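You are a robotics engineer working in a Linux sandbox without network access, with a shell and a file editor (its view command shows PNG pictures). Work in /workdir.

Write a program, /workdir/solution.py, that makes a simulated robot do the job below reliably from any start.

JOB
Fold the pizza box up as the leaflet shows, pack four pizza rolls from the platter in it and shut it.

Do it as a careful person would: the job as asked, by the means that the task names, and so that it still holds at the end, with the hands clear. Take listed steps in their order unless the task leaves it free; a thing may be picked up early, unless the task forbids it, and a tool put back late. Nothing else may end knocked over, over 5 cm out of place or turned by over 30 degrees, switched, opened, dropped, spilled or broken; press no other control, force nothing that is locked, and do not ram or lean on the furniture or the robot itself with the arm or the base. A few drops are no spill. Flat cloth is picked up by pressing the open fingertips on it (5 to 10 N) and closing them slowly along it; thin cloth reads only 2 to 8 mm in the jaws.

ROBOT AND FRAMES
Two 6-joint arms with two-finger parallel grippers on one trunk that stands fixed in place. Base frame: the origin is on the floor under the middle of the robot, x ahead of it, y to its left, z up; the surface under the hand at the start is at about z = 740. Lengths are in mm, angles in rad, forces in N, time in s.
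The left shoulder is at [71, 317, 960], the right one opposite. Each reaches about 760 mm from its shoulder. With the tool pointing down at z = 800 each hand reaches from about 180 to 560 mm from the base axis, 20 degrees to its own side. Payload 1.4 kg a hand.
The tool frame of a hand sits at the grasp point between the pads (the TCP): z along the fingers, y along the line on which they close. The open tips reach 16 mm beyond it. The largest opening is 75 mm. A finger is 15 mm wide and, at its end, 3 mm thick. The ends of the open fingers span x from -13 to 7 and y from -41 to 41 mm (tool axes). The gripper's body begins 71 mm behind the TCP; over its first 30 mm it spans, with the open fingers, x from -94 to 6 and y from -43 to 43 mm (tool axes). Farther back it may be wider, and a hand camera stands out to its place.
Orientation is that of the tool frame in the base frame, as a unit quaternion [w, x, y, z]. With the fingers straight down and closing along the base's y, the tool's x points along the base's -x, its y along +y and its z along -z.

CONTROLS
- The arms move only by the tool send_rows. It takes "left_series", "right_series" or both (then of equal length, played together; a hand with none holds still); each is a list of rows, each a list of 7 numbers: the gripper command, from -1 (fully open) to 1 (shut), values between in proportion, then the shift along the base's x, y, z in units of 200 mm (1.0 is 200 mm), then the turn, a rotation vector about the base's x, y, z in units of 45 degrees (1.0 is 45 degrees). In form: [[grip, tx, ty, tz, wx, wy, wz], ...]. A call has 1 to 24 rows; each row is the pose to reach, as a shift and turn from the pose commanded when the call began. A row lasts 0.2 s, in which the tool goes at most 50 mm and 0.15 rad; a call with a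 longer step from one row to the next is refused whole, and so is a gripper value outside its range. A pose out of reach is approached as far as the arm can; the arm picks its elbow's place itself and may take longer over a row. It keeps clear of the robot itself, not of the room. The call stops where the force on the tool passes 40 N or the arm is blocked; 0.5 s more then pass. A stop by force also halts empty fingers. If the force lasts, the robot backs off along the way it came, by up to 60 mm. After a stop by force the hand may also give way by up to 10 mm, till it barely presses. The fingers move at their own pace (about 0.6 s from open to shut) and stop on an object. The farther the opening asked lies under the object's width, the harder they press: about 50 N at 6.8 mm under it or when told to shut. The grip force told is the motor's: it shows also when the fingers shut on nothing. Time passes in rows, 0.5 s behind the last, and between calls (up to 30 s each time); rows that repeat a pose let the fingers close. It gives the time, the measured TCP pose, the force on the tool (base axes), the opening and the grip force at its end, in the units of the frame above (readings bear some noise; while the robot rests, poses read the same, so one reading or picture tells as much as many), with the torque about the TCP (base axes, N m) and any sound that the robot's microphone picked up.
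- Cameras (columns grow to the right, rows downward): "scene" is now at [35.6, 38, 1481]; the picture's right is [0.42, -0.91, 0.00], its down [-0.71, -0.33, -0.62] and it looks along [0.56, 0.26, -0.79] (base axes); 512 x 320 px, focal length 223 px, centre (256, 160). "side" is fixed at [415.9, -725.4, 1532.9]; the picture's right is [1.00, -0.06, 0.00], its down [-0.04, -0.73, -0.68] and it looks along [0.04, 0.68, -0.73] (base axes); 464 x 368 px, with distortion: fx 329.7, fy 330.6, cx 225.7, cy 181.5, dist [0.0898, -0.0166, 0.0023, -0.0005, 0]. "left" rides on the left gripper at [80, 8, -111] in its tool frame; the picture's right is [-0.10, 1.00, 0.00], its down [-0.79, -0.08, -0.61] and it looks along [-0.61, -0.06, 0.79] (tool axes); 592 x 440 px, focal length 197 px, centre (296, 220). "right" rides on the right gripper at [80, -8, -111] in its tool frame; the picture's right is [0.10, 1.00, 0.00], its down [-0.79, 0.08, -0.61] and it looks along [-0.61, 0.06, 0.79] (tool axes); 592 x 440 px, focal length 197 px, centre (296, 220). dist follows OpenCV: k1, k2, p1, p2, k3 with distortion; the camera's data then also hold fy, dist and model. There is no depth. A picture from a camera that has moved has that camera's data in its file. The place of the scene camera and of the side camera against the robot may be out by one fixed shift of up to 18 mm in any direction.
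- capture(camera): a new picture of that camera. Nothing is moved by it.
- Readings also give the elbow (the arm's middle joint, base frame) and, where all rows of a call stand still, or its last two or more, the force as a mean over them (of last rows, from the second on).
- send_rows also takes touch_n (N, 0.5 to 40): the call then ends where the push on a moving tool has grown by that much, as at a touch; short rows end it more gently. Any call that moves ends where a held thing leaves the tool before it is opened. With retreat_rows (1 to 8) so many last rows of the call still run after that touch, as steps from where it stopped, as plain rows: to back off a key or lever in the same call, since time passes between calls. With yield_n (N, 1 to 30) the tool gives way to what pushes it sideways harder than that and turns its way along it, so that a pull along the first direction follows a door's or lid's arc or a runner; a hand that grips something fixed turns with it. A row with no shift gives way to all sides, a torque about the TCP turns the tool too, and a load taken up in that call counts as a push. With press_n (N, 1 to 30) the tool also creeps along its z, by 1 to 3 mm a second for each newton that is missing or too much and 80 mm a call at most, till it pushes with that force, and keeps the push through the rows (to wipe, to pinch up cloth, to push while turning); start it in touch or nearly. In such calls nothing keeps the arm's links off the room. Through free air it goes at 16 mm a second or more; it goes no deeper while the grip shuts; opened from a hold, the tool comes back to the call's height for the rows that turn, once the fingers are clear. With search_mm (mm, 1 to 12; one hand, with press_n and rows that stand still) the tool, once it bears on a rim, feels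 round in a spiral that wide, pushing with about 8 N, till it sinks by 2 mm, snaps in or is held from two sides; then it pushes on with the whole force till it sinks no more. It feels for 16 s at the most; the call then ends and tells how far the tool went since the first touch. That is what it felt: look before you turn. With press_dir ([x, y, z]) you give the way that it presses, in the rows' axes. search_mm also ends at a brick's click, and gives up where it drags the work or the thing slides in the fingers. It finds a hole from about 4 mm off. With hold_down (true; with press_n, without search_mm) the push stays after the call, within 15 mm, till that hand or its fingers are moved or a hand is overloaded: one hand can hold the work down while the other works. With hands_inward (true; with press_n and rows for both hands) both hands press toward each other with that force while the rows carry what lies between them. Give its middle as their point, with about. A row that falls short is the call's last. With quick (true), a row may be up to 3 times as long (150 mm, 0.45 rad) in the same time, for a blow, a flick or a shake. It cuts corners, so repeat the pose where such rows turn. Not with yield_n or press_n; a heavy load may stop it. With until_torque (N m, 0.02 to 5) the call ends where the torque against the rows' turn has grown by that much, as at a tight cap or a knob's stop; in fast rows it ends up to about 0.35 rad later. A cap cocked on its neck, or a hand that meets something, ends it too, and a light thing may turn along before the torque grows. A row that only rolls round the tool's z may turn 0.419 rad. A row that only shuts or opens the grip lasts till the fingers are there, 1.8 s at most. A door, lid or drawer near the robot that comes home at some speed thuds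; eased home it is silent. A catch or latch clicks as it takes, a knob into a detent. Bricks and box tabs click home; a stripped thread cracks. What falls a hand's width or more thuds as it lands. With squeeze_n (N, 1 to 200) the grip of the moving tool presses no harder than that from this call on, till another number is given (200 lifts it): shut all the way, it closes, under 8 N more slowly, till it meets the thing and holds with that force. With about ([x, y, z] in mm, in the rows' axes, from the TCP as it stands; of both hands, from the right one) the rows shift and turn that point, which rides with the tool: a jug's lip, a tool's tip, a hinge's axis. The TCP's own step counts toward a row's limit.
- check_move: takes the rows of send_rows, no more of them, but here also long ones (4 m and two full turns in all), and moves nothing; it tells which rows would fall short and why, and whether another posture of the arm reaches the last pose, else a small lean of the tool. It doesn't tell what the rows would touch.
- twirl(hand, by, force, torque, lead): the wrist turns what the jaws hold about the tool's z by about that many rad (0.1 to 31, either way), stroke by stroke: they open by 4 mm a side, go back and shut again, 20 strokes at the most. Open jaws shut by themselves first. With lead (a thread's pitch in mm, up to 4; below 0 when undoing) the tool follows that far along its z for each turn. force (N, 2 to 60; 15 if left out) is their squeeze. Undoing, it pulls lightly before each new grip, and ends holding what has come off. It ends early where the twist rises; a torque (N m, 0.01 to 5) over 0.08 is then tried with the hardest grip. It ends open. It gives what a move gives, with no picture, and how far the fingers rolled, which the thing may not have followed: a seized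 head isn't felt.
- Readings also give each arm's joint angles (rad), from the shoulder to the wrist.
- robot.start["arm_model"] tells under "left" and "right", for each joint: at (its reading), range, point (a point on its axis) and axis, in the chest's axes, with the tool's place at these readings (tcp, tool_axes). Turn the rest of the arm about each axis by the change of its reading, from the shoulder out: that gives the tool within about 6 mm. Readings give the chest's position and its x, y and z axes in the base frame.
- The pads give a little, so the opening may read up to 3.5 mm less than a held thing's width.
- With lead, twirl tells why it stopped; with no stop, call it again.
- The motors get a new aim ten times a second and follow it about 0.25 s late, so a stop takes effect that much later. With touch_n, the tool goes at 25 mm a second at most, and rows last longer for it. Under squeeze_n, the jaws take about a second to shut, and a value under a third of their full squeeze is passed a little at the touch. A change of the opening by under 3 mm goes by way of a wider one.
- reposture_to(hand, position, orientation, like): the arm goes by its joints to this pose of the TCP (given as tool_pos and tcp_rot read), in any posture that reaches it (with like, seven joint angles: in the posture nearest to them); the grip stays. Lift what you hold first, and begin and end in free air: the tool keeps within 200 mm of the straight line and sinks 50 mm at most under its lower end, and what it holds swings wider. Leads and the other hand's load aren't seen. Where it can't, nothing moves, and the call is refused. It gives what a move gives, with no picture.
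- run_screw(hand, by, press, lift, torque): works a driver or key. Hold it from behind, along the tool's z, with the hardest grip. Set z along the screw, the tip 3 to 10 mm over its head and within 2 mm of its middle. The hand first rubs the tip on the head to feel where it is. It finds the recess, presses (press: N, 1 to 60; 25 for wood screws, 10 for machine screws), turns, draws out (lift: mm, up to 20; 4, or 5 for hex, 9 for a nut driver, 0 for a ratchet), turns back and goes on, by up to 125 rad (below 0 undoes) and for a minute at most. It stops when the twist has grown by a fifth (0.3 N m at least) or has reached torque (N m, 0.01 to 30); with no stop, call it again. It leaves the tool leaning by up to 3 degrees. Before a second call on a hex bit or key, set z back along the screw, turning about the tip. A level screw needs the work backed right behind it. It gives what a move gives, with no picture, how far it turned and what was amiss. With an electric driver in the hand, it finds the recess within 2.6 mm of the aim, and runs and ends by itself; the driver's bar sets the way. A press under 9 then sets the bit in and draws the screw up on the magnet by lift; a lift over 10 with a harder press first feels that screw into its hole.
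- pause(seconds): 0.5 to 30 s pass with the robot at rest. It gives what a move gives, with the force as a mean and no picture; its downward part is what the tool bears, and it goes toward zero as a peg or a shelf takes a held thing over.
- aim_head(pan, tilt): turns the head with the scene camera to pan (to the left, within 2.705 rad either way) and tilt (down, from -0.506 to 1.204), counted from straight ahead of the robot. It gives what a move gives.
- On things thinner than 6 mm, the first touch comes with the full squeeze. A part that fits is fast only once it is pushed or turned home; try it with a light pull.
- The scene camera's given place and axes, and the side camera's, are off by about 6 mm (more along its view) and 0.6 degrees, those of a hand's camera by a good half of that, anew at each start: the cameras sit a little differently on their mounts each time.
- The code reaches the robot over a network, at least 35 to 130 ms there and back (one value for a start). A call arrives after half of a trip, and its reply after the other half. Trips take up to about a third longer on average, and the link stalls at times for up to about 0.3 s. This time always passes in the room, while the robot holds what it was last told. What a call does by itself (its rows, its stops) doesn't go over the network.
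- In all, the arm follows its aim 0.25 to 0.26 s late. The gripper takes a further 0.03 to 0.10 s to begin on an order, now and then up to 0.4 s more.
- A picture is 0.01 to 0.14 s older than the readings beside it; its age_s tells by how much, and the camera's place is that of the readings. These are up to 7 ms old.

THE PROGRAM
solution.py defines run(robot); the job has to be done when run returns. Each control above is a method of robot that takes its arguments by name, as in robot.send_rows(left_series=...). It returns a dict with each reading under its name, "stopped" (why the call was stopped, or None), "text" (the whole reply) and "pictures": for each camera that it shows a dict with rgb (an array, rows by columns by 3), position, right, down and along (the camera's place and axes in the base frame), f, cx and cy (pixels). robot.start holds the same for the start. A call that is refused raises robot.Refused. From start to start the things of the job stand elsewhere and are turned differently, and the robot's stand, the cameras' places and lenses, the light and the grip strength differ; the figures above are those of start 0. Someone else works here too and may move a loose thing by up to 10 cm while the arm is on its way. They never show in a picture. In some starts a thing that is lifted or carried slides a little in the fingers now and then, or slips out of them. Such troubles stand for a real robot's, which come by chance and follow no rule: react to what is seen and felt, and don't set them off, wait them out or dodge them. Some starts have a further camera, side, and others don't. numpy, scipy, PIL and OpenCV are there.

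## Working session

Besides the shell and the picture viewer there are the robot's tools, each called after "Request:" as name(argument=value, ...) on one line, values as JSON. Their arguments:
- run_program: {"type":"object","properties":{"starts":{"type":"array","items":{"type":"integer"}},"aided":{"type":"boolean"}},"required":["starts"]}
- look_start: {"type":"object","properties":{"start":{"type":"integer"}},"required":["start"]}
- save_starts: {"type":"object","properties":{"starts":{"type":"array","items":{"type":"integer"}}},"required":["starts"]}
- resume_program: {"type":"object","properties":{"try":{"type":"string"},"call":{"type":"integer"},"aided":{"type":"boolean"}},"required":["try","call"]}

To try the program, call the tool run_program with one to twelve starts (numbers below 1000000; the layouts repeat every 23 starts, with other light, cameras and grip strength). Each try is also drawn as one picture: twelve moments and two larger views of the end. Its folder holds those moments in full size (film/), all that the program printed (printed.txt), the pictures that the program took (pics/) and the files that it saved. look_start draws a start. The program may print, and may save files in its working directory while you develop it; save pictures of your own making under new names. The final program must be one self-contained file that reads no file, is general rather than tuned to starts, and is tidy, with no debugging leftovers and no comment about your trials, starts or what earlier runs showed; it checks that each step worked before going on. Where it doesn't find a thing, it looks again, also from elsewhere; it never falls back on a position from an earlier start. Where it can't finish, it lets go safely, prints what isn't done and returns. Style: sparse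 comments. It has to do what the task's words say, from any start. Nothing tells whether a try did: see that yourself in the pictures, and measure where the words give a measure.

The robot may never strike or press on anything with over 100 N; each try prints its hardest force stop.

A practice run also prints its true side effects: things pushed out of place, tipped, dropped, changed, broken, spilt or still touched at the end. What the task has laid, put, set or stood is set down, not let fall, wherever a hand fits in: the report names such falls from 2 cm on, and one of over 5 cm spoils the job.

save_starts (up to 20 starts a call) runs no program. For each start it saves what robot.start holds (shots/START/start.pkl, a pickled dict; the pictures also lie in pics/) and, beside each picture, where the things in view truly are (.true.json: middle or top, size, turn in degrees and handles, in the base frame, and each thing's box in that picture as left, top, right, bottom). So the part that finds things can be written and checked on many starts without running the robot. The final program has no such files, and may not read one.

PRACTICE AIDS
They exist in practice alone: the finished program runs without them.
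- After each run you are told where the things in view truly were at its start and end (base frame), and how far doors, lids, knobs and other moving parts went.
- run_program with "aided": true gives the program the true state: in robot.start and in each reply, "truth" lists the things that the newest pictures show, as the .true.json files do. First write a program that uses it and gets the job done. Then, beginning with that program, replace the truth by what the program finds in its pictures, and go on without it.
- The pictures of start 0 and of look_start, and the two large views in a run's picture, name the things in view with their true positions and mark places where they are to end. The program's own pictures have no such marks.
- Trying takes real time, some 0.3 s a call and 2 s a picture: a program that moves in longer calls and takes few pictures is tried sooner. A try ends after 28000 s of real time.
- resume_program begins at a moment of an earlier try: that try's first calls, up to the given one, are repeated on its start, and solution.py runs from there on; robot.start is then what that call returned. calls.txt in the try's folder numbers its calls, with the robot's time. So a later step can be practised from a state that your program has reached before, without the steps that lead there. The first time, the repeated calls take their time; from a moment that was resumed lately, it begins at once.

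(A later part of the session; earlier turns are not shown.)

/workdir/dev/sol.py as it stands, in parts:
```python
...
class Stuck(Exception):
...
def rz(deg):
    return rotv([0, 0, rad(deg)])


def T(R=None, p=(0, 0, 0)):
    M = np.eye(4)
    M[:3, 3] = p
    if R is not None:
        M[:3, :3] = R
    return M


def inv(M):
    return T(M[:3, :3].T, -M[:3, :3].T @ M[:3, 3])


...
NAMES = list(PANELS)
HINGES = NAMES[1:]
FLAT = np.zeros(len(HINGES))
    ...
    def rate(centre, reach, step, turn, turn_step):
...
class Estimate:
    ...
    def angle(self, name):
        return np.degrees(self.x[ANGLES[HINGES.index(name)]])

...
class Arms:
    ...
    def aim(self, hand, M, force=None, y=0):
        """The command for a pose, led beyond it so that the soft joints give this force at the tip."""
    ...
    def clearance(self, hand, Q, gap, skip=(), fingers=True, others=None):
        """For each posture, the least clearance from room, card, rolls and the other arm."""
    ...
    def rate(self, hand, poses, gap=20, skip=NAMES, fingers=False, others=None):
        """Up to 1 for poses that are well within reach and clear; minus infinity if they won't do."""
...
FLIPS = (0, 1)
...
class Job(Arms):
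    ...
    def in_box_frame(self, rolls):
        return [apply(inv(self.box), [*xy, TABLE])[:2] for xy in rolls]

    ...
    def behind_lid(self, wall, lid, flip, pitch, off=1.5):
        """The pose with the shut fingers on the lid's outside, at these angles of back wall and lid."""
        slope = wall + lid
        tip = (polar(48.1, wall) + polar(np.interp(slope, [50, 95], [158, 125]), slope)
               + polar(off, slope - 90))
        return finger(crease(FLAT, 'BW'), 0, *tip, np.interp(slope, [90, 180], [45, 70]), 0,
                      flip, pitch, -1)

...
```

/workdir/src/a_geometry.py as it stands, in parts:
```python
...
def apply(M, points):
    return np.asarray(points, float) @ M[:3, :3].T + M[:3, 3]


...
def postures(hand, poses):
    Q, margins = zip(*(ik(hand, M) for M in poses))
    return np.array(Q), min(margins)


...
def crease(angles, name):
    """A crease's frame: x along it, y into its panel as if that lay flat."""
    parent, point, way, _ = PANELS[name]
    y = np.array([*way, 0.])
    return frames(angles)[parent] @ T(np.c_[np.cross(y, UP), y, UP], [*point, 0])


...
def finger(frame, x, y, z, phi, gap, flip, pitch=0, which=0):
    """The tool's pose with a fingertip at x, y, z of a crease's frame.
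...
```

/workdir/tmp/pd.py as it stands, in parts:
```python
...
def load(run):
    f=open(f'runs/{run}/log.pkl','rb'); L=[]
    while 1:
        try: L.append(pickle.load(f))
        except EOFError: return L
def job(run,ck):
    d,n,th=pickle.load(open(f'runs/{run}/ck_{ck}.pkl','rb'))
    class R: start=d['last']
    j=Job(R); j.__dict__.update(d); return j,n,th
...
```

```bash
cd /workdir && cat > tmp/pe.py <<'E'
import sys; sys.path.insert(0,'tmp')
from pd import *
run='077_start87'; L=load(run); j,n,th=job(run,'shut')
print(j.est.x[:3],j.est.edge,j.est.leaflet,np.round(j.in_box_frame(j.rolls)).tolist(), {k:round(j.est.angle(k)) for k in HINGES})
print({k:(np.round(apply(inv(T(rz(th['pizza box']['yaw']-90),th['pizza box']['centre'])),t['centre'])).tolist()) for k,t in th.items() if 'roll' in k or 'platter' in k})
def horn(X, z, phi, flip, pitch):
    return finger(crease(FLAT, 'FW'), 0, X - 96.6, z - 1.5, phi, 0, flip, pitch)
def horns(*option):
    return [horn(*place, *option) for place in ((125, 70, 55), (101, 38, 55), (77, 59, 72))]
for o in product(FLIPS,(0,-15,15)):
    P=horns(*o); Q,m=postures(LEFT,[j.aim(LEFT,M) for M in P]); print(o,round(m,2),j.clearance(LEFT,Q,0,NAMES,False,[]),j.rate(LEFT,P,gap=0,others=[]))
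ims=[L[k][2]['pictures'][L[k][1]['camera']]['rgb'] for k in (517,520,525,537)]
ims=[cv2.resize(i,(592,440)) for i in ims]
cv2.imwrite('tmp/m.png',np.vstack([np.hstack(ims[:2]),np.hstack(ims[2:])])[...,::-1])
E
python3 tmp/pe.py; awk '$1>=600' runs/077_start87/trace.txt | grep -v "park" | cut -c1-150 | tail -62
```

```text
[375. -81.   2.] 308.0 [(np.float64(798.0), np.float64(-240.0)), (np.float64(770.0), np.float64(-200.0)), (np.float64(770.0), np.float64(-160.0)), (np.float64(770.0), np.float64(-120.0)), (np.float64(762.0), np.float64(-80.0)), (np.float64(762.0), np.float64(-40.0)), (np.float64(754.0), np.float64(0.0)), (np.float64(754.0), np.float64(40.0)), (np.float64(750.0), np.float64(80.0)), (np.float64(750.0), np.float64(120.0)), (np.float64(750.0), np.float64(160.0)), (np.float64(750.0), np.float64(200.0)), (np.float64(826.0), np.float64(240.0))] [[22.0, -37.0], [-48.0, -36.0], [31.0, 34.0], [-41.0, 44.0]] {'FW': 90, 'WT': 80, 'IW': 100, 'BW': 27, 'LID': 0, 'FL': 61, 'nS': 89, 'nFE': 90, 'nBE': 85, 'nW': 93, 'fS': 89, 'fFE': 90, 'fBE': 87, 'fW': 85}
{'pizza roll': [37.0, 33.0, 12.0], 'platter': [364.0, -180.0, 4.0]}
(0, 0) 0.58 [101.  69. 105.] 0.9725717056151596
(0, -15) 0.99 [ 99.  71. 101.] 0.9694800560082891
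(0, 15) 0.09 [83. 51. 91.] 0.32162629103955714
(1, 0) -0.45 [102.  70.  96.] -inf
(1, -15) -0.68 [102.  71. 106.] -inf
(1, 15) -0.27 [86. 54. 83.] -inf
610 t977.1 pick:1800<carry<pack l4 [ 422.3 -201.4    9.7] g42.9/5 F[0. 1. 0.] box[384 -96 741],1,0 FW=90 IW=99 fFE=90 fW=85 FL=54 nFE=90 nW=94 WT=80 
611 t978.2 pick:1801<carry<pack l2 [ 422.3 -196.4   33.5] g42.9/5 F[  0. -12.  -0.] box[384 -96 741],1,0 FW=90 IW=99 fFE=90 fW=85 FL=54 nFE=90 nW=94 W
612 t981.1 carry:1815<pack l12 [163.8  45.1  27.6] g42.9/5 F[ 2.  2. -2.] box[384 -96 741],1,0 FW=90 IW=99 fFE=90 fS=89 FL=54 nBE=87 nFE=90 nS=89 WT=8
613 capture {'camera': 'left'} carry:1816<pack 
  look 67 l carry:1816<pack [4, 17, 20, 20, -3, 14, -2, 7, -4, 21, 0] n54 s0.46 hand[-3.9 -3.2 -0.9] box[ 18.3 -94.7  24.1] FL:61/54 LOST
614 t985.5 carry:1819<pack l12 [ 421.4 -196.6   32.1] g42.9/4 F[ 1.  4. -0.] box[384 -96 741],1,0 FW=90 IW=99 fFE=90 fW=85 FL=54 nFE=90 nW=94 WT=80 
615 t986.2 exact:890<set_down<carry l1 [ 422.9 -189.8   12.1] g42.9/5 F[  0. -14.  -3.] box[384 -96 741],1,0 FW=90 IW=99 fFE=90 fW=85 FL=54 nFE=90 nW=
616 t987.0 exact:890<set_down<carry l1 [ 422.6 -202.6   32.4] g42.9/5 F[-0. -8.  1.] box[384 -96 741],1,0 FW=90 IW=99 fFE=90 fW=85 FL=54 nFE=90 nW=94 
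617 t987.8 exact:890<set_down<carry l1 [ 422.6 -203.    32.7] g42.9/4 F[-0. -7.  0.] box[384 -96 741],1,0 FW=90 IW=99 fFE=90 fW=85 FL=54 nFE=90 nW=94 
618 t988.6 exact:890<set_down<carry l1 [ 422.3 -198.3   28.5] g42.9/5 F[-0. -5. -1.] box[384 -96 741],1,0 FW=90 IW=99 fFE=90 fW=85 FL=54 nFE=90 nW=94 
619 t989.7 set_down:1808<carry<pack l3 [ 423.4 -202.4   10.5] g42.9/5 F[-0.  2.  1.] box[384 -96 741],1,0 FW=90 IW=99 fFE=90 fW=85 FL=54 nFE=90 nW=94 
620 t991.1 set_down:1809<carry<pack l3 [ 423.  -202.2   10.5] g59.8/0 F[ 1. -1.  1.] box[384 -96 741],1,0 FW=90 IW=99 fFE=90 fW=85 FL=54 nFE=90 nW=94 
621 t992.1 set_down:1810<carry<pack l2 [ 422.3 -187.3   69. ] g59.8/0 F[-2.  8. -1.] box[384 -96 741],1,0 FW=90 IW=99 fFE=90 fW=85 FL=54 nFE=90 nW=94 
622 t993.1 release:1944 l2 [ 423.4 -182.7   58.7] g59.8/0 F[-0. 10. -2.] box[384 -96 741],1,0 FW=90 IW=99 fFE=90 fW=85 FL=54 nFE=90 nW=94 WT=80 
625 aim_head {'pan': 0, 'tilt': 1.0} overview:1166<find 
626 capture {'camera': 'scene'} overview:1167<find 
627 t1007.0 travel:963<viewpoint<look_around r23 [  6.7  29.9 135.7] g30.1/0 F[-1. -0.  1.] box[384 -96 741],1,0 BW=27 FW=90 IW=99 fBE=87 fFE=90 fS=89
628 capture {'camera': 'right'} look_around:1110<find 
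  look 68 r look_around:1110<find [86] n94 s0.86 hand[-0.1 -0.3  0.2] box[0.6 1.6 0. ]  
630 aim_head {'pan': 0, 'tilt': 1.0} overview:1166<pack 
631 capture {'camera': 'scene'} overview:1167<pack 
632 t1018.1 travel:963<pick<carry l14 [ 428.9 -177.1   77.6] g71.7/0 F[ 0. 10. -0.] box[384 -96 741],1,0 FW=90 IW=99 fFE=90 fW=85 FL=54 nFE=90 nW=94 W
633 capture {'camera': 'left'} pick:1788<carry<pack 
634 t1019.2 exact:890<pick<carry l2 [ 426.3 -189.4   34.3] g71.7/0 F[-1. -0.  0.] box[384 -96 741],1,0 FW=90 IW=99 fFE=90 fW=85 FL=54 nFE=90 nW=94 WT=
635 t1019.9 exact:890<pick<carry l1 [ 424.6 -189.2   35.1] g71.7/0 F[ 1. -8. -1.] box[384 -96 741],1,0 FW=90 IW=99 fFE=90 fW=85 FL=54 nFE=90 nW=94 WT=
636 t1020.7 exact:890<pick<carry l1 [ 423.9 -188.7   35.3] g71.7/0 F[ 0.  1. -1.] box[384 -96 741],1,0 FW=90 IW=99 fFE=90 fW=85 FL=54 nFE=90 nW=94 WT=
637 t1021.5 exact:890<pick<carry l1 [ 423.8 -189.8   37.5] g71.7/0 F[ 1. -1.  0.] box[384 -96 741],1,0 FW=90 IW=99 fFE=90 fW=85 FL=54 nFE=90 nW=94 WT=
638 capture {'camera': 'left'} pick:1793<carry<pack 
639 t1022.6 pick:1797<carry<pack l2 [ 424.1 -192.1   13.9] g71.7/0 F[ 0. -0.  1.] box[384 -96 741],1,0 FW=90 IW=99 fFE=90 fW=85 FL=54 nFE=90 nW=94 WT=
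640 t1024.8 pick:1799<carry<pack l1 [ 424.7 -191.8   14.1] g46.9/4 F[  0. -11.   0.] box[384 -96 741],1,0 FW=90 IW=99 fFE=90 fW=85 FL=54 nFE=90 nW=94 
641 t1026.2 pick:1800<carry<pack l4 [ 424.3 -191.6   13.7] g46.4/2 F[ 0. -1.  0.] box[384 -96 741],1,0 FW=90 IW=99 fFE=90 fW=85 FL=54 nFE=90 nW=94 WT=
642 t1027.3 pick:1801<carry<pack l3 [ 423.6 -187.9   37.9] g46.4/2 F[ 0. -5. -2.] box[384 -96 741],1,0 FW=90 IW=99 fFE=90 fW=85 FL=54 nFE=90 nW=94 WT=
643 t1030.0 carry:1815<pack l12 [234.5 -20.1  30.2] g32.6/0 F[3. 7. 0.] box[384 -96 741],1,0 FW=90 IW=99 fFE=90 fS=89 FL=54 nFE=90 nW=94 nS=89 WT=80 s
644 t1031.4 carry:1815<pack l4 [151.7  28.5  45.7] g11.4/0 F[3. 5. 1.] box[384 -96 741],1,0 FW=90 IW=99 fBE=87 fFE=90 fS=89 FL=54 nBE=87 nFE=90 nS=89 
645 capture {'camera': 'left'} carry:1816<pack 
  look 69 l carry:1816<pack [110] n121 s0.85 hand[-10.1  11.    0.7] box[ 0.  -0.6 -0.2] FL:61/54 
646 t1032.7 carry:1827<pack l2 [158.9  32.1  90.6] g72.2/0 F[-3. -3. -0.] box[384 -96 741],1,0 FW=90 IW=99 fBE=87 fFE=90 fS=89 FL=54 nBE=87 nFE=90 nS=
648 aim_head {'pan': 0, 'tilt': 1.0} overview:1166<pack 
649 capture {'camera': 'scene'} overview:1167<pack 
650 t1042.9 travel:963<pick<carry l17 [261.9 -17.8  86.6] g72.2/0 F[-1. -4.  0.] box[384 -96 741],1,0 FW=90 IW=99 fFE=90 fS=89 FL=54 nFE=90 nW=94 nS=8
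651 capture {'camera': 'left'} pick:1788<carry<pack 
652 t1044.0 exact:890<pick<carry l2 [265.6 -17.8  46.2] g72.2/0 F[1. 0. 3.] box[384 -96 741],1,0 FW=90 IW=99 fFE=90 fS=89 FL=54 nFE=90 nW=94 nS=89 WT=
653 t1044.7 exact:890<pick<carry l1 [271.6 -10.2  37.6] g72.2/0 F[-1. -1.  1.] box[384 -96 741],1,0 FW=90 IW=99 fFE=90 fS=89 FL=54 nFE=90 nW=94 nS=89 
654 capture {'camera': 'left'} pick:1793<carry<pack 
655 t1045.8 pick:1797<carry<pack l2 [271.7  -9.4  10.8] g72.2/0 F[ 0. -0.  0.] box[384 -96 741],1,0 FW=90 IW=99 fFE=90 fS=89 FL=54 nFE=90 nW=94 nS=89 
656 t1048.0 pick:1799<carry<pack l1 [272.6  -9.6   9.1] g47.3/4 F[1. 1. 1.] box[384 -96 741],1,0 FW=90 IW=99 fFE=90 fS=89 FL=54 nFE=90 nW=94 nS=89 WT=
657 t1049.3 pick:1800<carry<pack l4 [273.   -9.1   9.5] g42.5/5 F[-0.  1.  0.] box[384 -96 741],1,0 FW=90 IW=99 fFE=90 fS=89 FL=54 nFE=90 nW=94 nS=89 
658 t1050.5 pick:1801<carry<pack l3 [273.6  -6.8  37.6] g42.5/5 F[-0. -0. -3.] box[384 -96 741],1,0 FW=90 IW=99 fFE=90 fS=89 FL=54 nFE=90 nW=94 nS=89 
659 t1051.9 carry:1815<pack l4 [153.9  28.3  48.4] g42.5/6 F[4. 2. 1.] box[384 -96 741],1,0 BW=27 FW=90 IW=99 fBE=87 fFE=90 fS=89 nBE=87 nFE=90 nS=89 
660 capture {'camera': 'left'} carry:1816<pack 
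  look 70 l carry:1816<pack [80, 86] n92 s0.91 hand[1.2 0.3 0.4] box[-1.6  6.4 -0.2]  
661 t1054.0 carry:1824<pack l6 [34.8 28.5 75.6] g42.5/6 F[10.  6. -0.] box[384 -96 741],1,0 BW=27 FW=90 IW=99 fBE=87 fFE=90 fS=89 nBE=87 nFE=90 nS=89 
662 t1054.8 exact:890<set_down<carry l1 [34.1 28.3 37.9] g42.5/5 F[-0. -1.  0.] box[384 -96 741],1,0 BW=27 FW=90 IW=99 fBE=87 fFE=90 fS=89 nBE=87 nFE=
663 t1055.5 exact:890<set_down<carry l1 [38.  33.9 30.6] g42.5/5 F[-3. -3. -1.] box[384 -96 741],1,0 BW=27 FW=90 IW=99 fBE=87 fFE=90 fS=89 nBE=87 nFE=
664 t1056.3 exact:890<set_down<carry l1 [37.8 34.1 31.1] g42.5/5 F[-1. -1. -1.] box[384 -96 741],1,0 BW=27 FW=90 IW=99 fBE=87 fFE=90 fS=89 nBE=87 nFE=
665 t1057.5 set_down:1808<carry<pack l3 [35.9 34.6 11.8] g42.5/5 F[1. 2. 2.] box[384 -96 741],1,0 BW=27 FW=90 IW=99 fBE=87 fFE=90 fS=89 nBE=87 nFE=90 
666 t1058.9 set_down:1809<carry<pack l3 [36.1 34.3 11.9] g59.4/0 F[1. 0. 1.] box[384 -96 741],1,0 BW=27 FW=90 IW=99 fBE=87 fFE=90 fS=89 nBE=87 nFE=90 
667 t1059.8 set_down:1810<carry<pack l2 [37.7 35.5 81.6] g59.4/0 F[ 1.  0. -2.] box[384 -96 741],1,0 BW=27 FW=90 IW=99 fBE=87 fFE=90 fS=89 nBE=87 nFE=
669 aim_head {'pan': 0, 'tilt': 1.0} overview:1166<pack 
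670 capture {'camera': 'scene'} overview:1167<pack 
671 t1068.8 travel:963<swing_lid<shut r11 [-344.4    9.    80.8] g0.0/37 F[-2. -3. -1.] box[384 -96 741],1,0 BW=27 IW=99 fBE=87 fW=85 fS=89 FL=54 nBE=
672 t1069.9 release:1944<shut r2 [-343.3    8.6   83.7] g0.0/38 F[-6. -4. -2.] box[384 -96 741],1,0 BW=27 IW=99 fBE=87 fW=85 fS=89 FL=54 nBE=87 nW=94 
```

View /workdir/tmp/m.png

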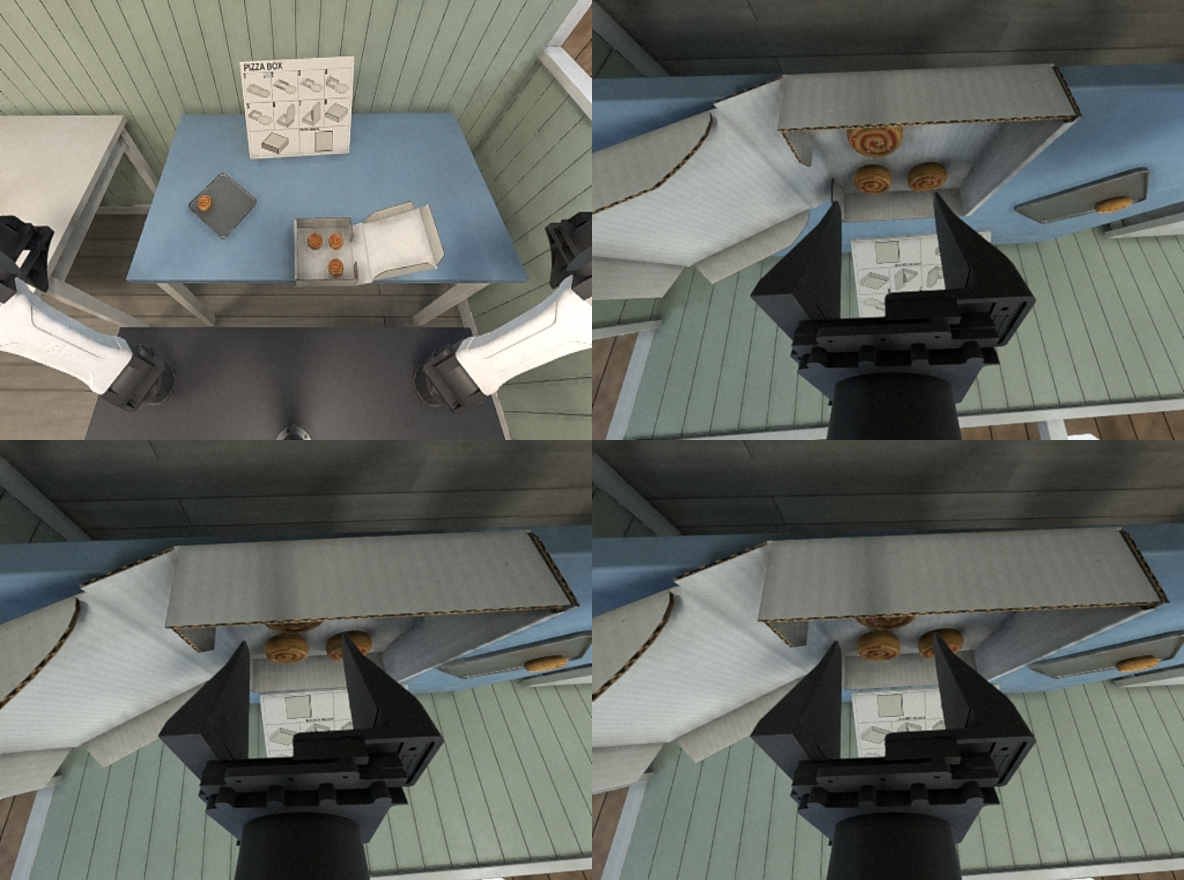

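```bash
cd /workdir && cat > tmp/pe.py <<'E'
import sys; sys.path.insert(0,'tmp')
from pd import *
np.set_printoptions(precision=2)
for run in sorted(glob.glob('runs/077*')):
  self,n,th=job(run[5:],'shut'); j=self
  def horn(X, z, phi, flip, pitch):
    return finger(crease(FLAT, 'FW'), 0, X - 96.6, z - 1.5, phi, 0, flip, pitch)
  def horns(*option):
    return [horn(*place, *option) for place in ((125, 70, 55), (101, 38, 55), (77, 59, 72))]
  def pushes(*option):
    return ([self.behind_lid(max(wall - 10, 15), lid, *option, off=30)]+ [self.behind_lid(*angles, *option) for angles in arc + [(89, 90)]])
  wall, lid = self.est.angle('BW'), max(self.est.angle('LID'), 0)
  arc = [(a, lid + 4) for a in np.linspace(wall, 89, int(abs(89 - wall) / 18) + 2)]
  arc += [(89, a) for a in (15, 25, 35, 45, 54, 61, 67) if a > lid + 6]
  print(run,j.est.x[:3],j.est.edge)
  for r in product(FLIPS,(0,-15,15)):
    rr=j.rate(RIGHT,pushes(*r),gap=0)
    if rr>-9:
      Q = postures(RIGHT, [self.aim(RIGHT, M) for M in pushes(*r)])[0]
      print('  ',r,round(rr,2),np.array([j.rate(LEFT,horns(*o),gap=0,others=Q) for o in product(FLIPS,(0,-15,15))]),np.array([j.rate(LEFT,horns(*o),gap=0,others=Q[:-1]) for o in product(FLIPS,(0,-15,15))]))
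E
python3 tmp/pe.py; awk '$1>=415 && $1<=510' runs/077_start91/trace.txt | grep  "pick:17\|pick:18\|carry:\|set_down:" | cut -c1-90; grep -h "40" runs/077_start91/out.txt | grep '>' | cut -c1-200
```

```text
runs/077_start69 [ 368.28 -120.27    1.59] 250.0
   (1, 0) 0.38 [ -inf -1.16  -inf  -inf  -inf  -inf] [0.97 0.97 0.63 -inf -inf -inf]
   (1, -15) 0.98 [ 0.09 -1.18 -1.08  -inf  -inf  -inf] [0.97 0.97 0.63 -inf -inf -inf]
runs/077_start73 [ 365.52 -121.55    1.57] 270.0
   (1, 0) 0.21 [0.43 0.54 0.54 -inf -inf -inf] [0.97 0.97 0.97 -inf -inf -inf]
   (1, -15) 0.98 [0.75 0.46 0.78 -inf -inf -inf] [0.97 0.97 0.97 -inf -inf -inf]
runs/077_start75 [ 358.76 -111.09    1.56] 264.0
   (1, 0) 0.34 [ -inf -1.05  -inf  -inf  -inf  -inf] [0.95 0.97 0.94 -inf -inf -inf]
   (1, -15) 0.98 [-1.18  -inf -1.12  -inf  -inf  -inf] [0.97 0.97 0.97 -inf -inf -inf]
runs/077_start79 [426.59 -82.09   1.58] 350.0
   (1, 0) 0.18 [-inf 0.14 -inf -inf -inf -inf] [0.97 0.97 -inf -inf -inf -inf]
   (1, -15) 0.98 [-1.09 -1.2   -inf  -inf  -inf  -inf] [0.97 0.97 -inf -inf -inf -inf]
runs/077_start81 [ 356.78 -115.86    1.57] 210.0
   (1, 0) 0.32 [0.26 0.58 0.28 -inf -inf -inf] [0.97 0.97 0.97 -inf -inf -inf]
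   (1, -15) 0.98 [0.44 0.32 0.7  -inf -inf -inf] [0.97 0.97 0.97 -inf -inf -inf]
runs/077_start82 [384.2  -86.28   1.55] 314.0
   (1, 0) 0.64 [ -inf -0.02  -inf  -inf  -inf  -inf] [0.93 0.97 0.79 -inf -inf -inf]
   (1, -15) 0.98 [-1.13 -1.13 -1.18  -inf  -inf  -inf] [0.97 0.97 0.79 -inf -inf -inf]
runs/077_start83 [ 360.97 -109.23    1.58] 274.0
   (1, 0) 0.25 [0.23 0.55 0.14 -inf -inf -inf] [0.97 0.97 0.97 -inf -inf -inf]
   (1, -15) 0.98 [0.42 0.27 0.43 -inf -inf -inf] [0.97 0.97 0.97 -inf -inf -inf]
runs/077_start86 [ 364.79 -124.69    1.52] 244.0
   (1, 0) 0.54 [-1.2  -0.02 -1.08  -inf  -inf  -inf] [0.97 0.97 0.43 -inf -inf -inf]
   (1, -15) 0.98 [ 0.14 -1.2   0.16  -inf  -inf  -inf] [0.97 0.97 0.43 -inf -inf -inf]
runs/077_start87 [374.94 -80.7    1.59] 308.0
   (1, 0) 0.56 [-inf -inf -inf -inf -inf -inf] [0.28 0.33 0.32 -inf -inf -inf]
   (1, -15) 0.98 [-inf -inf -inf -inf -inf -inf] [0.89 0.66 0.32 -inf -inf -inf]
runs/077_start89 [ 359.66 -117.5     1.56] 266.0
   (1, 0) 0.23 [ -inf -1.15  -inf  -inf  -inf  -inf] [0.76 0.95 0.83 -inf -inf -inf]
   (1, -15) 0.98 [-1.17  -inf  -inf  -inf  -inf  -inf] [0.97 0.9  0.97 -inf -inf -inf]
runs/077_start90 [ 364.88 -108.44    1.51] 248.0
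   (1, 0) 0.81 [0.19 0.42 0.25 -inf -inf -inf] [0.97 0.97 0.74 -inf -inf -inf]
   (1, -15) 0.98 [0.58 0.27 0.46 -inf -inf -inf] [0.97 0.97 0.74 -inf -inf -inf]
runs/077_start91 [ 359.93 -121.47    1.58] 252.0
   (1, 0) 0.44 [ 0.24  0.43 -0.01  -inf  -inf  -inf] [0.97 0.96 0.97 -inf -inf -inf]
   (1, -15) 0.98 [0.09 0.4  0.09 -inf -inf -inf] [0.97 0.96 0.97 -inf -inf -inf]
421 capture {'camera': 'left'} pick:1788<carry<pack 
425 capture {'camera': 'left'} pick:1793<carry<pack 
426 t687.9 pick:1797<carry<pack l2 [ 379.6 -142.2   10.7] g72.0/0 F[ 0. -0.  1.] box[ 375 
427 t690.3 pick:1799<carry<pack l1 [ 379.7 -141.1   10.1] g45.9/4 F[-0.  1. -0.] box[ 375 
428 t691.7 pick:1800<carry<pack l4 [ 379.7 -141.2   10.1] g45.6/2 F[1. 0. 0.] box[ 375 -10
429 t693.0 pick:1801<carry<pack l3 [ 380.3 -137.8   36. ] g45.6/2 F[-1. -0. -2.] box[ 375 
430 t695.4 carry:1815<pack l9 [156.7 -34.7  36. ] g45.6/1 F[-1. -0. -0.] box[ 375 -109  74
431 capture {'camera': 'left'} carry:1816<pack 
432 t698.2 carry:1824<pack l8 [-34.5 -34.2  63.6] g45.6/2 F[11.  6. -1.] box[ 375 -109  74
435 t701.0 set_down:1808<carry<pack l3 [-37.8 -38.8   8. ] g45.6/2 F[-3. -1.  1.] box[ 375
436 t702.9 set_down:1809<carry<pack l3 [-38.3 -38.1   6.8] g59.6/0 F[-3. -3.  1.] box[ 375
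437 t704.0 set_down:1810<carry<pack l2 [-35.7 -37.5  77. ] g59.6/0 F[11.  8. -1.] box[ 375
444 capture {'camera': 'left'} pick:1788<carry<pack 
447 capture {'camera': 'left'} pick:1793<carry<pack 
448 t721.0 pick:1797<carry<pack l2 [ 416.9 -227.4   11. ] g71.7/0 F[-0.  3.  2.] box[ 375 
449 t723.4 pick:1799<carry<pack l1 [ 416.3 -225.9    8.1] g44.5/6 F[-0.  1.  1.] box[ 375 
450 t724.8 pick:1800<carry<pack l4 [ 416.8 -226.1    8.2] g43.7/4 F[-1.  1.  1.] box[ 375 
451 t726.0 pick:1801<carry<pack l3 [ 417.1 -222.8   34. ] g43.7/3 F[-1. -0. -0.] box[ 375 
452 t729.2 carry:1815<pack l13 [157.4  39.4  34.3] g43.7/3 F[-1. -2. -2.] box[ 375 -109  7
453 capture {'camera': 'left'} carry:1816<pack 
454 t732.3 carry:1824<pack l8 [-34.8  38.7  66.8] g43.7/4 F[ 6.  2. -2.] box[ 375 -109  74
457 t735.2 set_down:1808<carry<pack l3 [-38.1  36.3   7.9] g43.7/3 F[1. 1. 0.] box[ 375 -1
458 t736.6 set_down:1809<carry<pack l3 [-37.4  36.4   7. ] g59.9/0 F[1. 0. 0.] box[ 375 -1
459 t737.6 set_down:1810<carry<pack l2 [-36.8  36.7  77.3] g59.9/0 F[ 2.  1. -2.] box[ 375
465 capture {'camera': 'left'} pick:1788<carry<pack 
469 capture {'camera': 'left'} pick:1793<carry<pack 
470 t754.5 pick:1797<carry<pack l2 [ 463.9 -101.9   11.4] g71.7/0 F[-2.  4.  2.] box[ 375 
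471 t756.9 pick:1799<carry<pack l1 [ 463.2 -101.9    9.8] g46.2/3 F[-0.  1.  1.] box[ 375 
472 t758.3 pick:1800<carry<pack l4 [ 463.2 -101.9    9.9] g45.9/2 F[-1. -1.  1.] box[ 375 
473 t759.5 pick:1801<carry<pack l3 [463.6 -98.9  38.2] g45.9/2 F[-1.  6.  0.] box[ 375 -10
474 t762.5 carry:1815<pack l12 [157.9 -33.5  36.6] g45.9/3 F[5. 7. 2.] box[ 375 -109  741]
475 capture {'camera': 'left'} carry:1816<pack 
476 t765.1 carry:1824<pack l6 [ 39.9 -36.5  66.6] g45.9/2 F[-8. -7. -0.] box[ 375 -109  74
479 t768.0 set_down:1808<carry<pack l3 [ 36.  -37.1   8.4] g45.9/2 F[1. 1. 2.] box[ 375 -1
480 t769.4 set_down:1809<carry<pack l3 [ 36.4 -38.1   6.9] g59.9/0 F[-0. -1.  0.] box[ 375
481 t770.5 set_down:1810<carry<pack l2 [ 38.9 -36.9  78.8] g59.9/0 F[10.  9. -2.] box[ 375
487 capture {'camera': 'left'} pick:1788<carry<pack 
490 capture {'camera': 'left'} pick:1793<carry<pack 
491 t785.7 pick:1797<carry<pack l2 [ 502.  -186.1    8.8] g72.0/0 F[-0. -1.  1.] box[ 375 
492 t787.9 pick:1799<carry<pack l1 [ 501.6 -185.4    7.2] g46.8/3 F[-0.  5. -0.] box[ 375 
493 t790.0 pick:1800<carry<pack l4 [ 501.9 -185.3    6.8] g40.9/13 F[-1. -4.  0.] box[ 375
494 t791.9 pick:1801<carry<pack l3 [ 501.7 -182.6   34.3] g35.0/15 F[-1. 11. -1.] box[ 375
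495 t795.5 carry:1815<pack l15 [159.3  40.6  34.9] g35.8/6 F[-1. -1. -1.] box[ 375 -109  7
496 capture {'camera': 'left'} carry:1816<pack 
497 t797.9 carry:1824<pack l6 [39.  39.6 65.7] g35.8/7 F[ 8.  6. -1.] box[ 375 -109  741],
500 t800.7 set_down:1808<carry<pack l3 [36.6 37.6  8.7] g35.8/6 F[8. 5. 1.] box[ 375 -109 
501 t802.1 set_down:1809<carry<pack l3 [38.7 38.2  5.4] g59.9/0 F[ 1. -0. -0.] box[ 375 -1
502 t803.1 set_down:1810<carry<pack l2 [38.5 38.8 77.1] g59.9/0 F[ 1.  1. -2.] box[ 375 -1
```

```bash
cd /workdir && cat dev/x_roll.py; grep -n "def pick" -A32 tmp/src_before_ctx2/d_job.py; grep -n "def carry" -A36 tmp/src_before_ctx2/d_job.py | head -60; for r in runs/076*; do echo $r; grep -v "^MARK\|look" $r/out.txt | cut -c1-200| tail -14; done | head -120
```

```text
s.find()
s.park(RIGHT)
s.survey(LEFT, [(100, 10, 60, 15), (110, 30, 90, 25), (150, 0, 60, 35)])
s.est.leaflet=[p for p in s.est.leaflet if min(norm(np.subtract(p,r)) for r in s.rolls)>130]
rolls=find_rolls(*s.overview(0), s.est.edge)
if len(rolls)<4: rolls=find_rolls(*s.overview(.45), s.est.edge)
places=s.in_box_frame(rolls); order=np.argsort([norm(p) for p in places]); off=int(abs(s.est.x[0]))%4
def tr(s,xy):
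    R=[t for t in s.last.get('truth',[]) if 'roll' in t['name']]
    if not R: return ''
    t=min(R,key=lambda t:norm(np.subtract(t['centre'][:2],xy))); return {k:v for k,v in t.items() if k not in('name','box','picture_box')}
for i,k in enumerate(order):
    N=[2,3,4.5,6][(i+off)%4]; roll=places[k]; s.rolls=rolls[:k]+rolls[k+1:]
    plans=[]
    for tilt in (0,12,24,34,42):
        for yaw in range(-180,180,15):
            plans.append((s.rate(LEFT,[grasp(roll,z,yaw,tilt) for z in (19,78)],72,['base'],True)-abs(yaw+90)/900-tilt/200,yaw,tilt))
    sc,yaw,tilt=max(plans)
    print('ROLL',np.int_(rolls[k]),'N',N,'yaw',yaw,'tilt',tilt,round(sc,2))
    if sc<-9: continue
    try:
      for rep in range(3):
        s.travel(LEFT, grasp(roll, 85, yaw, tilt), 72)
        r=s.sighted(roll,30)
        if r is None: print('  unseen'); break
        roll=r
        s.exact(LEFT, grasp(roll, 42, yaw, tilt), 72, 2)
        s.to(LEFT, grasp(roll, 13, yaw, tilt), step=15)
        out=[f'z{s.tip(LEFT)[2]:.0f}']
        g=lambda: out.append(f"{s.jaws(LEFT)}/{s.last['left_finger_force']}")
        s.stay(LEFT, 1, 0, squeeze_n=N); g()
        s.stay(LEFT, 4); g()
        if rep==0: s.capture(LEFT)
        s.to(LEFT, grasp(roll, 45, yaw, tilt), step=15); g()
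        s.move(LEFT,[(grasp(roll+[-70,50], 45, yaw, tilt),None),(grasp(roll, 45, yaw, tilt),None)],step=30); g()
        s.exact(LEFT, grasp(roll, 36, yaw, tilt), None, 2)
        s.to(LEFT, grasp(roll, 13, yaw, tilt), step=12)
        s.stay(LEFT, 3, 60)
        s.to(LEFT, grasp(roll, 85, yaw, tilt))
        print('  ',s.robot.n,np.round(roll),*out)
    except Stuck as e: print('  stuck',e)
s.release()
644:    def carry(self, roll, spot):
645-        tilt, yaw_take, yaw_put = self.plan_carry(roll, spot)
646-        self.travel(LEFT, grasp(roll, 85, yaw_take, tilt), 72)
647-        for height, within in ((44, 30), (40, 12)):
648-            roll = self.sighted(roll, within)
649-            if roll is None:
650-                return
651-            self.exact(LEFT, grasp(roll, height, yaw_take, tilt), 72, 2)
652-        self.to(LEFT, grasp(roll, 13, yaw_take, tilt), step=15)
653-        gaps = [64, *(ROLL_GAP + 3.5 * np.array([4, 3, 2, 1, 0, 0, 0]))]
654-        self.play(LEFT, [(self.command[LEFT], gap) for gap in gaps], squeeze_n=7)
655-        self.to(LEFT, grasp(roll, 45, yaw_take, tilt), step=15)
656-        self.bias[LEFT] = np.zeros(3)
657-        if roll[0] > 155 and self.holds_roll():
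658-            before, gate = self.box, (155, spot[1])
659-            self.to(LEFT, grasp(gate, 45, yaw_put, tilt), step=30)
660-            if not self.fit(self.view(LEFT)) or apart(before, self.box, 20, .15) > 1:
661-                place = apply(inv(self.box) @ before, [*roll, 0])[:2]
662-                yaw = yaw_take + np.degrees(change(self.box, before)[1][2])
663-                self.to(LEFT, grasp(place, 45, yaw, tilt), step=30)
664-                self.set_down(place, yaw, tilt)
665-                raise Stuck('the box is no longer where it was')
666-        if not self.holds_roll():
667-            self.to(LEFT, raised(self.at(LEFT), 45), 60)
668-            return
669-        self.move(LEFT, [(raised(self.at(LEFT), 29), None), (grasp(spot, 74, yaw_put, tilt), None)],
670-                  step=30)
671-        self.set_down(spot, yaw_put, tilt)
672-
673-    def pack(self):
674-        self.packing_place()
675-        for _ in range(10):
676-            for pan in (0, .45, -.3):
677-                rolls = find_rolls(*self.overview(pan), self.est.edge)
678-                if len(rolls) >= 4:
679-                    break
680-            places = self.in_box_frame(rolls)
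runs/076_start46
ROLL [448 340] N 2 yaw -90 tilt 0 0.71
   87 [404. -63.] z9 47.6/5.3 46.8/2.1 46.8/1.6 46.8/1.8
   101 [403. -65.] z11 44.5/5.0 44.2/3.0 44.2/3.0 44.2/2.0
   > 110 147.2  l ['stopped in row 3 (left hand): the held thing left the tool; the commanded pose is now the measured one']
   116 [402. -63.] z10 50.5/2.9 50.5/2.2 50.0/0.0 4.1/0.1
ROLL [570 396] N 3 yaw -90 tilt 24 0.26
   131 [ 441. -184.] z9 47.0/4.4 42.5/3.7 42.6/4.7 42.6/4.9
   146 [ 441. -184.] z13 46.6/3.7 42.2/4.2 42.2/5.4 42.2/4.9
   160 [ 441. -184.] z10 46.6/8.9 44.4/3.0 44.4/3.0 44.4/2.9
ROLL [488 430] N 4.5 yaw -135 tilt 0 0.63
   174 [ 484. -111.] z9 45.7/2.1 42.6/5.1 42.6/5.1 42.5/5.1
   189 [ 482. -113.] z10 44.8/9.0 43.8/3.6 43.8/3.5 43.8/3.3
   202 [ 482. -113.] z9 45.6/4.7 42.0/4.6 42.0/5.0 42.0/4.9
END 204 254.3 box[451 -81 741],8,0 
runs/076_start47
   66 [261.  19.] z11 46.0/3.4 45.2/2.7 45.2/1.9 45.2/2.9
ROLL [388 186] N 4.5 yaw -90 tilt 0 0.94
   82 [268. -67.] z9 46.4/1.7 43.3/3.9 43.3/4.3 43.3/4.1
   97 [268. -69.] z11 47.9/1.2 44.5/3.2 44.5/3.2 44.5/3.7
   112 [266. -69.] z9 45.2/4.8 40.3/14.1 40.7/6.0 40.7/5.4
ROLL [290 268] N 6 yaw -105 tilt 0 0.97
   128 [351.  28.] z10 43.3/4.4 43.3/3.7 43.3/3.8 43.3/4.0
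   141 [351.  24.] z9 45.6/10.7 41.0/6.2 41.0/5.6 41.0/5.7
   154 [351.  24.] z11 44.8/11.9 38.8/7.2 38.8/7.0 38.8/7.0
ROLL [376 280] N 2 yaw -90 tilt 0 0.93
   169 [362. -58.] z9 47.9/6.3 47.1/1.6 47.1/1.9 47.1/2.0
   182 [362. -60.] z11 47.5/4.3 46.7/2.8 46.7/1.6 46.7/2.0
   195 [362. -60.] z10 48.6/9.9 47.1/1.7 47.1/1.2 47.1/1.4
END 197 265.2 box[354 -84 741],1,0 
runs/076_start51
Traceback (most recent call last):
  File "/workdir/dev/exp.py", line 102, in run
    if 'code' in CFG: exec(open('/workdir/dev/'+CFG['code']).read(),{**globals(),'s':j})
                      ~~~~^^^^^^^^^^^^^^^^^^^^^^^^^^^^^^^^^^^^^^^^^^^^^^^^^^^^^^^^^^^^^^
  File "<string>", line 3, in <module>
  File "/workdir/dev/sol.py", line 1112, in survey
    raise Stuck('the blank is out of reach')
sol.Stuck: the blank is out of reach
END 15 28.2 box[ 442 -213  741],-44,0 
runs/076_start54
   62 [ 319. -284.] z9 45.3/8.9 44.2/2.8 44.2/2.5 44.2/2.9
ROLL [364 192] N 6 yaw -90 tilt 0 0.82
   75 [ 402. -248.] z11 43.5/5.1 39.8/7.1 39.8/6.9 39.8/7.1
   87 [ 402. -248.] z10 44.2/10.3 39.8/5.9 39.8/6.8 39.8/6.6
   99 [ 402. -248.] z11 44.4/10.2 40.0/6.2 40.0/6.3 40.0/6.6
ROLL [488 220] N 2 yaw -90 tilt 0 0.87
   113 [ 353. -364.] z11 46.2/2.1 46.2/1.6 46.2/2.3 46.2/1.5
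   126 [ 353. -364.] z10 46.7/7.9 44.9/2.6 44.9/2.4 44.9/3.1
   140 [ 355. -365.] z9 46.5/2.5 46.2/1.7 46.2/1.6 46.2/2.1
ROLL [406 268] N 3 yaw -90 tilt 0 0.71
   154 [ 438. -326.] z9 47.8/10.0 45.3/2.5 45.3/2.5 45.3/2.2
   167 [ 440. -327.] z9 47.8/2.0 44.4/3.0 44.4/3.1 44.4/2.7
   180 [ 441. -328.] z10 45.5/8.3 44.4/2.9 44.4/3.0 44.4/2.7
END 182 230.6 box[ 403 -276  741],38,0 
runs/076_start59
   38 [380. -23.] z26 38.5/3.4 38.3/1.7 0.0/15.0 0.0/32.2
   53 [375. -10.] z10 46.2/6.4 45.5/2.4 45.5/2.9 45.5/2.5
   67 [375. -10.] z12 46.6/5.4 46.0/1.7 46.0/2.6 46.0/2.6
ROLL [548 178] N 3 yaw -90 tilt 24 0.64
   85 [423.  51.] z12 46.6/3.5 43.1/4.4 43.1/4.4 43.1/4.4
   98 [423.  51.] z10 47.3/6.6 42.5/5.5 42.5/5.3 42.5/5.6
   114 [423.  49.] z13 47.1/5.8 42.0/5.4 42.0/5.8 42.0/5.3
ROLL [676 172] N 4.5 yaw -90 tilt 42 0.44
  unseen
ROLL [622 238] N 6 yaw -90 tilt 34 0.53
   132 [501.   2.] z11 42.7/7.3 42.2/4.9 42.2/4.4 42.2/4.6
   145 [500.  -1.] z11 44.2/8.6 39.6/8.1 39.6/7.8 39.6/8.3
   161 [500.  -1.] z14 45.3/2.3 42.0/3.5 42.0/3.7 42.0/4.3
END 163 212.3 box[ 450 -240  741],-21,0 
runs/076_start62
ROLL [466 144] N 6 yaw -120 tilt 0 0.95
   79 [385. -98.] z10 42.8/6.5 42.5/5.1 42.5/5.8 42.5/5.3
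   94 [385. -98.] z12 45.6/5.2 42.2/5.7 42.2/5.8 42.2/5.6
   107 [383. -97.] z8 45.6/3.0 42.5/5.1 42.5/4.9 42.5/5.1
ROLL [354 210] N 2 yaw -90 tilt 0 0.98
   > 116 150.7  l ['stopped in row 3 (left hand): the held thing left the tool; the commanded pose is now the measured one']
   123 [470.  -1.] z9 48.0/8.0 46.8/1.7 20.5/0.1 0.0/0.0
   136 [446.   1.] z10 47.1/5.5 46.5/2.1 46.5/1.6 46.5/2.4
   149 [445.  -1.] z9 47.4/10.6 45.0/2.4 45.0/2.9 45.0/2.8
ROLL [448 230] N 3 yaw -90 tilt 0 0.99
   163 [473. -96.] z9 46.8/2.9 43.1/4.2 43.1/4.5 43.1/4.6
   176 [472. -97.] z9 48.4/1.3 45.0/3.0 45.0/3.1 45.0/3.2
   190 [472. -97.] z9 46.5/2.2 42.8/5.4 42.8/4.6 42.8/4.9
END 192 236.3 box[ 450 -257  741],11,0 
runs/076_start64
   68 [308.   8.] z10 47.9/9.0 46.6/1.3 46.6/1.2 46.6/1.4
ROLL [494 268] N 3 yaw -135 tilt 0 0.79
   82 [341.  87.] z10 46.2/3.3 42.5/5.2 42.5/5.2 42.5/4.9
   97 [338.  84.] z10 46.2/3.9 45.9/2.2 45.9/1.6 45.9/1.8
   110 [334.  83.] z8 44.2/3.9 44.2/2.5 44.2/2.9 44.2/3.4
ROLL [622 290] N 4.5 yaw -90 tilt 34 0.34
   125 [392. -32.] z11 44.9/4.7 40.8/5.9 40.8/6.1 40.8/6.4
   140 [390. -33.] z9 44.5/4.6 40.5/6.0 40.5/5.9 40.5/6.0
   154 [388. -31.] z11 44.5/5.2 41.1/5.6 41.1/5.0 41.1/5.3
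ROLL [544 338] N 6 yaw -90 tilt 24 0.69
   170 [424.  44.] z9 45.2/5.1 39.4/6.0 39.4/4.6 39.4/5.0
   183 [424.  46.] z10 42.5/5.4 35.4/5.8 35.7/6.5 35.7/6.4
   197 [421.  47.] z10 38.4/4.4 35.0/6.1 35.0/6.8 35.0/6.3
END 199 256.5 box[503 -91 741],-14,0 
runs/076_start65
   66 [ 207. -201.] z9 47.5/3.1 47.5/1.5 47.5/1.3 47.5/2.1
ROLL [418 130] N 3 yaw -90 tilt 0 0.83
   80 [ 286. -167.] z11 46.5/10.9 45.0/2.5 45.0/2.7 45.0/2.3
   93 [ 287. -165.] z9 44.8/6.5 44.2/3.4 44.2/3.2 44.2/3.4
   106 [ 289. -166.] z9 47.8/1.4 44.2/3.6 44.2/3.3 44.2/4.1
ROLL [540 160] N 4.5 yaw -30 tilt 0 0.68
   120 [ 243. -284.] z11 45.5/4.4 41.8/5.4 41.8/6.0 41.8/5.5
   133 [ 247. -286.] z10 45.2/10.5 44.0/2.9 44.0/3.2 44.0/2.7
   148 [ 248. -288.] z10 45.2/10.5 44.0/3.0 44.0/3.3 44.0/3.1
ROLL [470 208] N 6 yaw -90 tilt 0 0.85
   163 [ 325. -254.] z10 46.0/5.8 42.2/5.8 42.2/6.3 42.2/6.3
   176 [ 328. -253.] z10 45.5/3.0 42.5/5.4 42.5/5.0 42.5/5.5
   189 [ 328. -253.] z9 45.8/3.7 42.5/5.0 42.5/5.6 42.5/5.0
END 191 259.1 box[ 418 -198  741],33,0 
```

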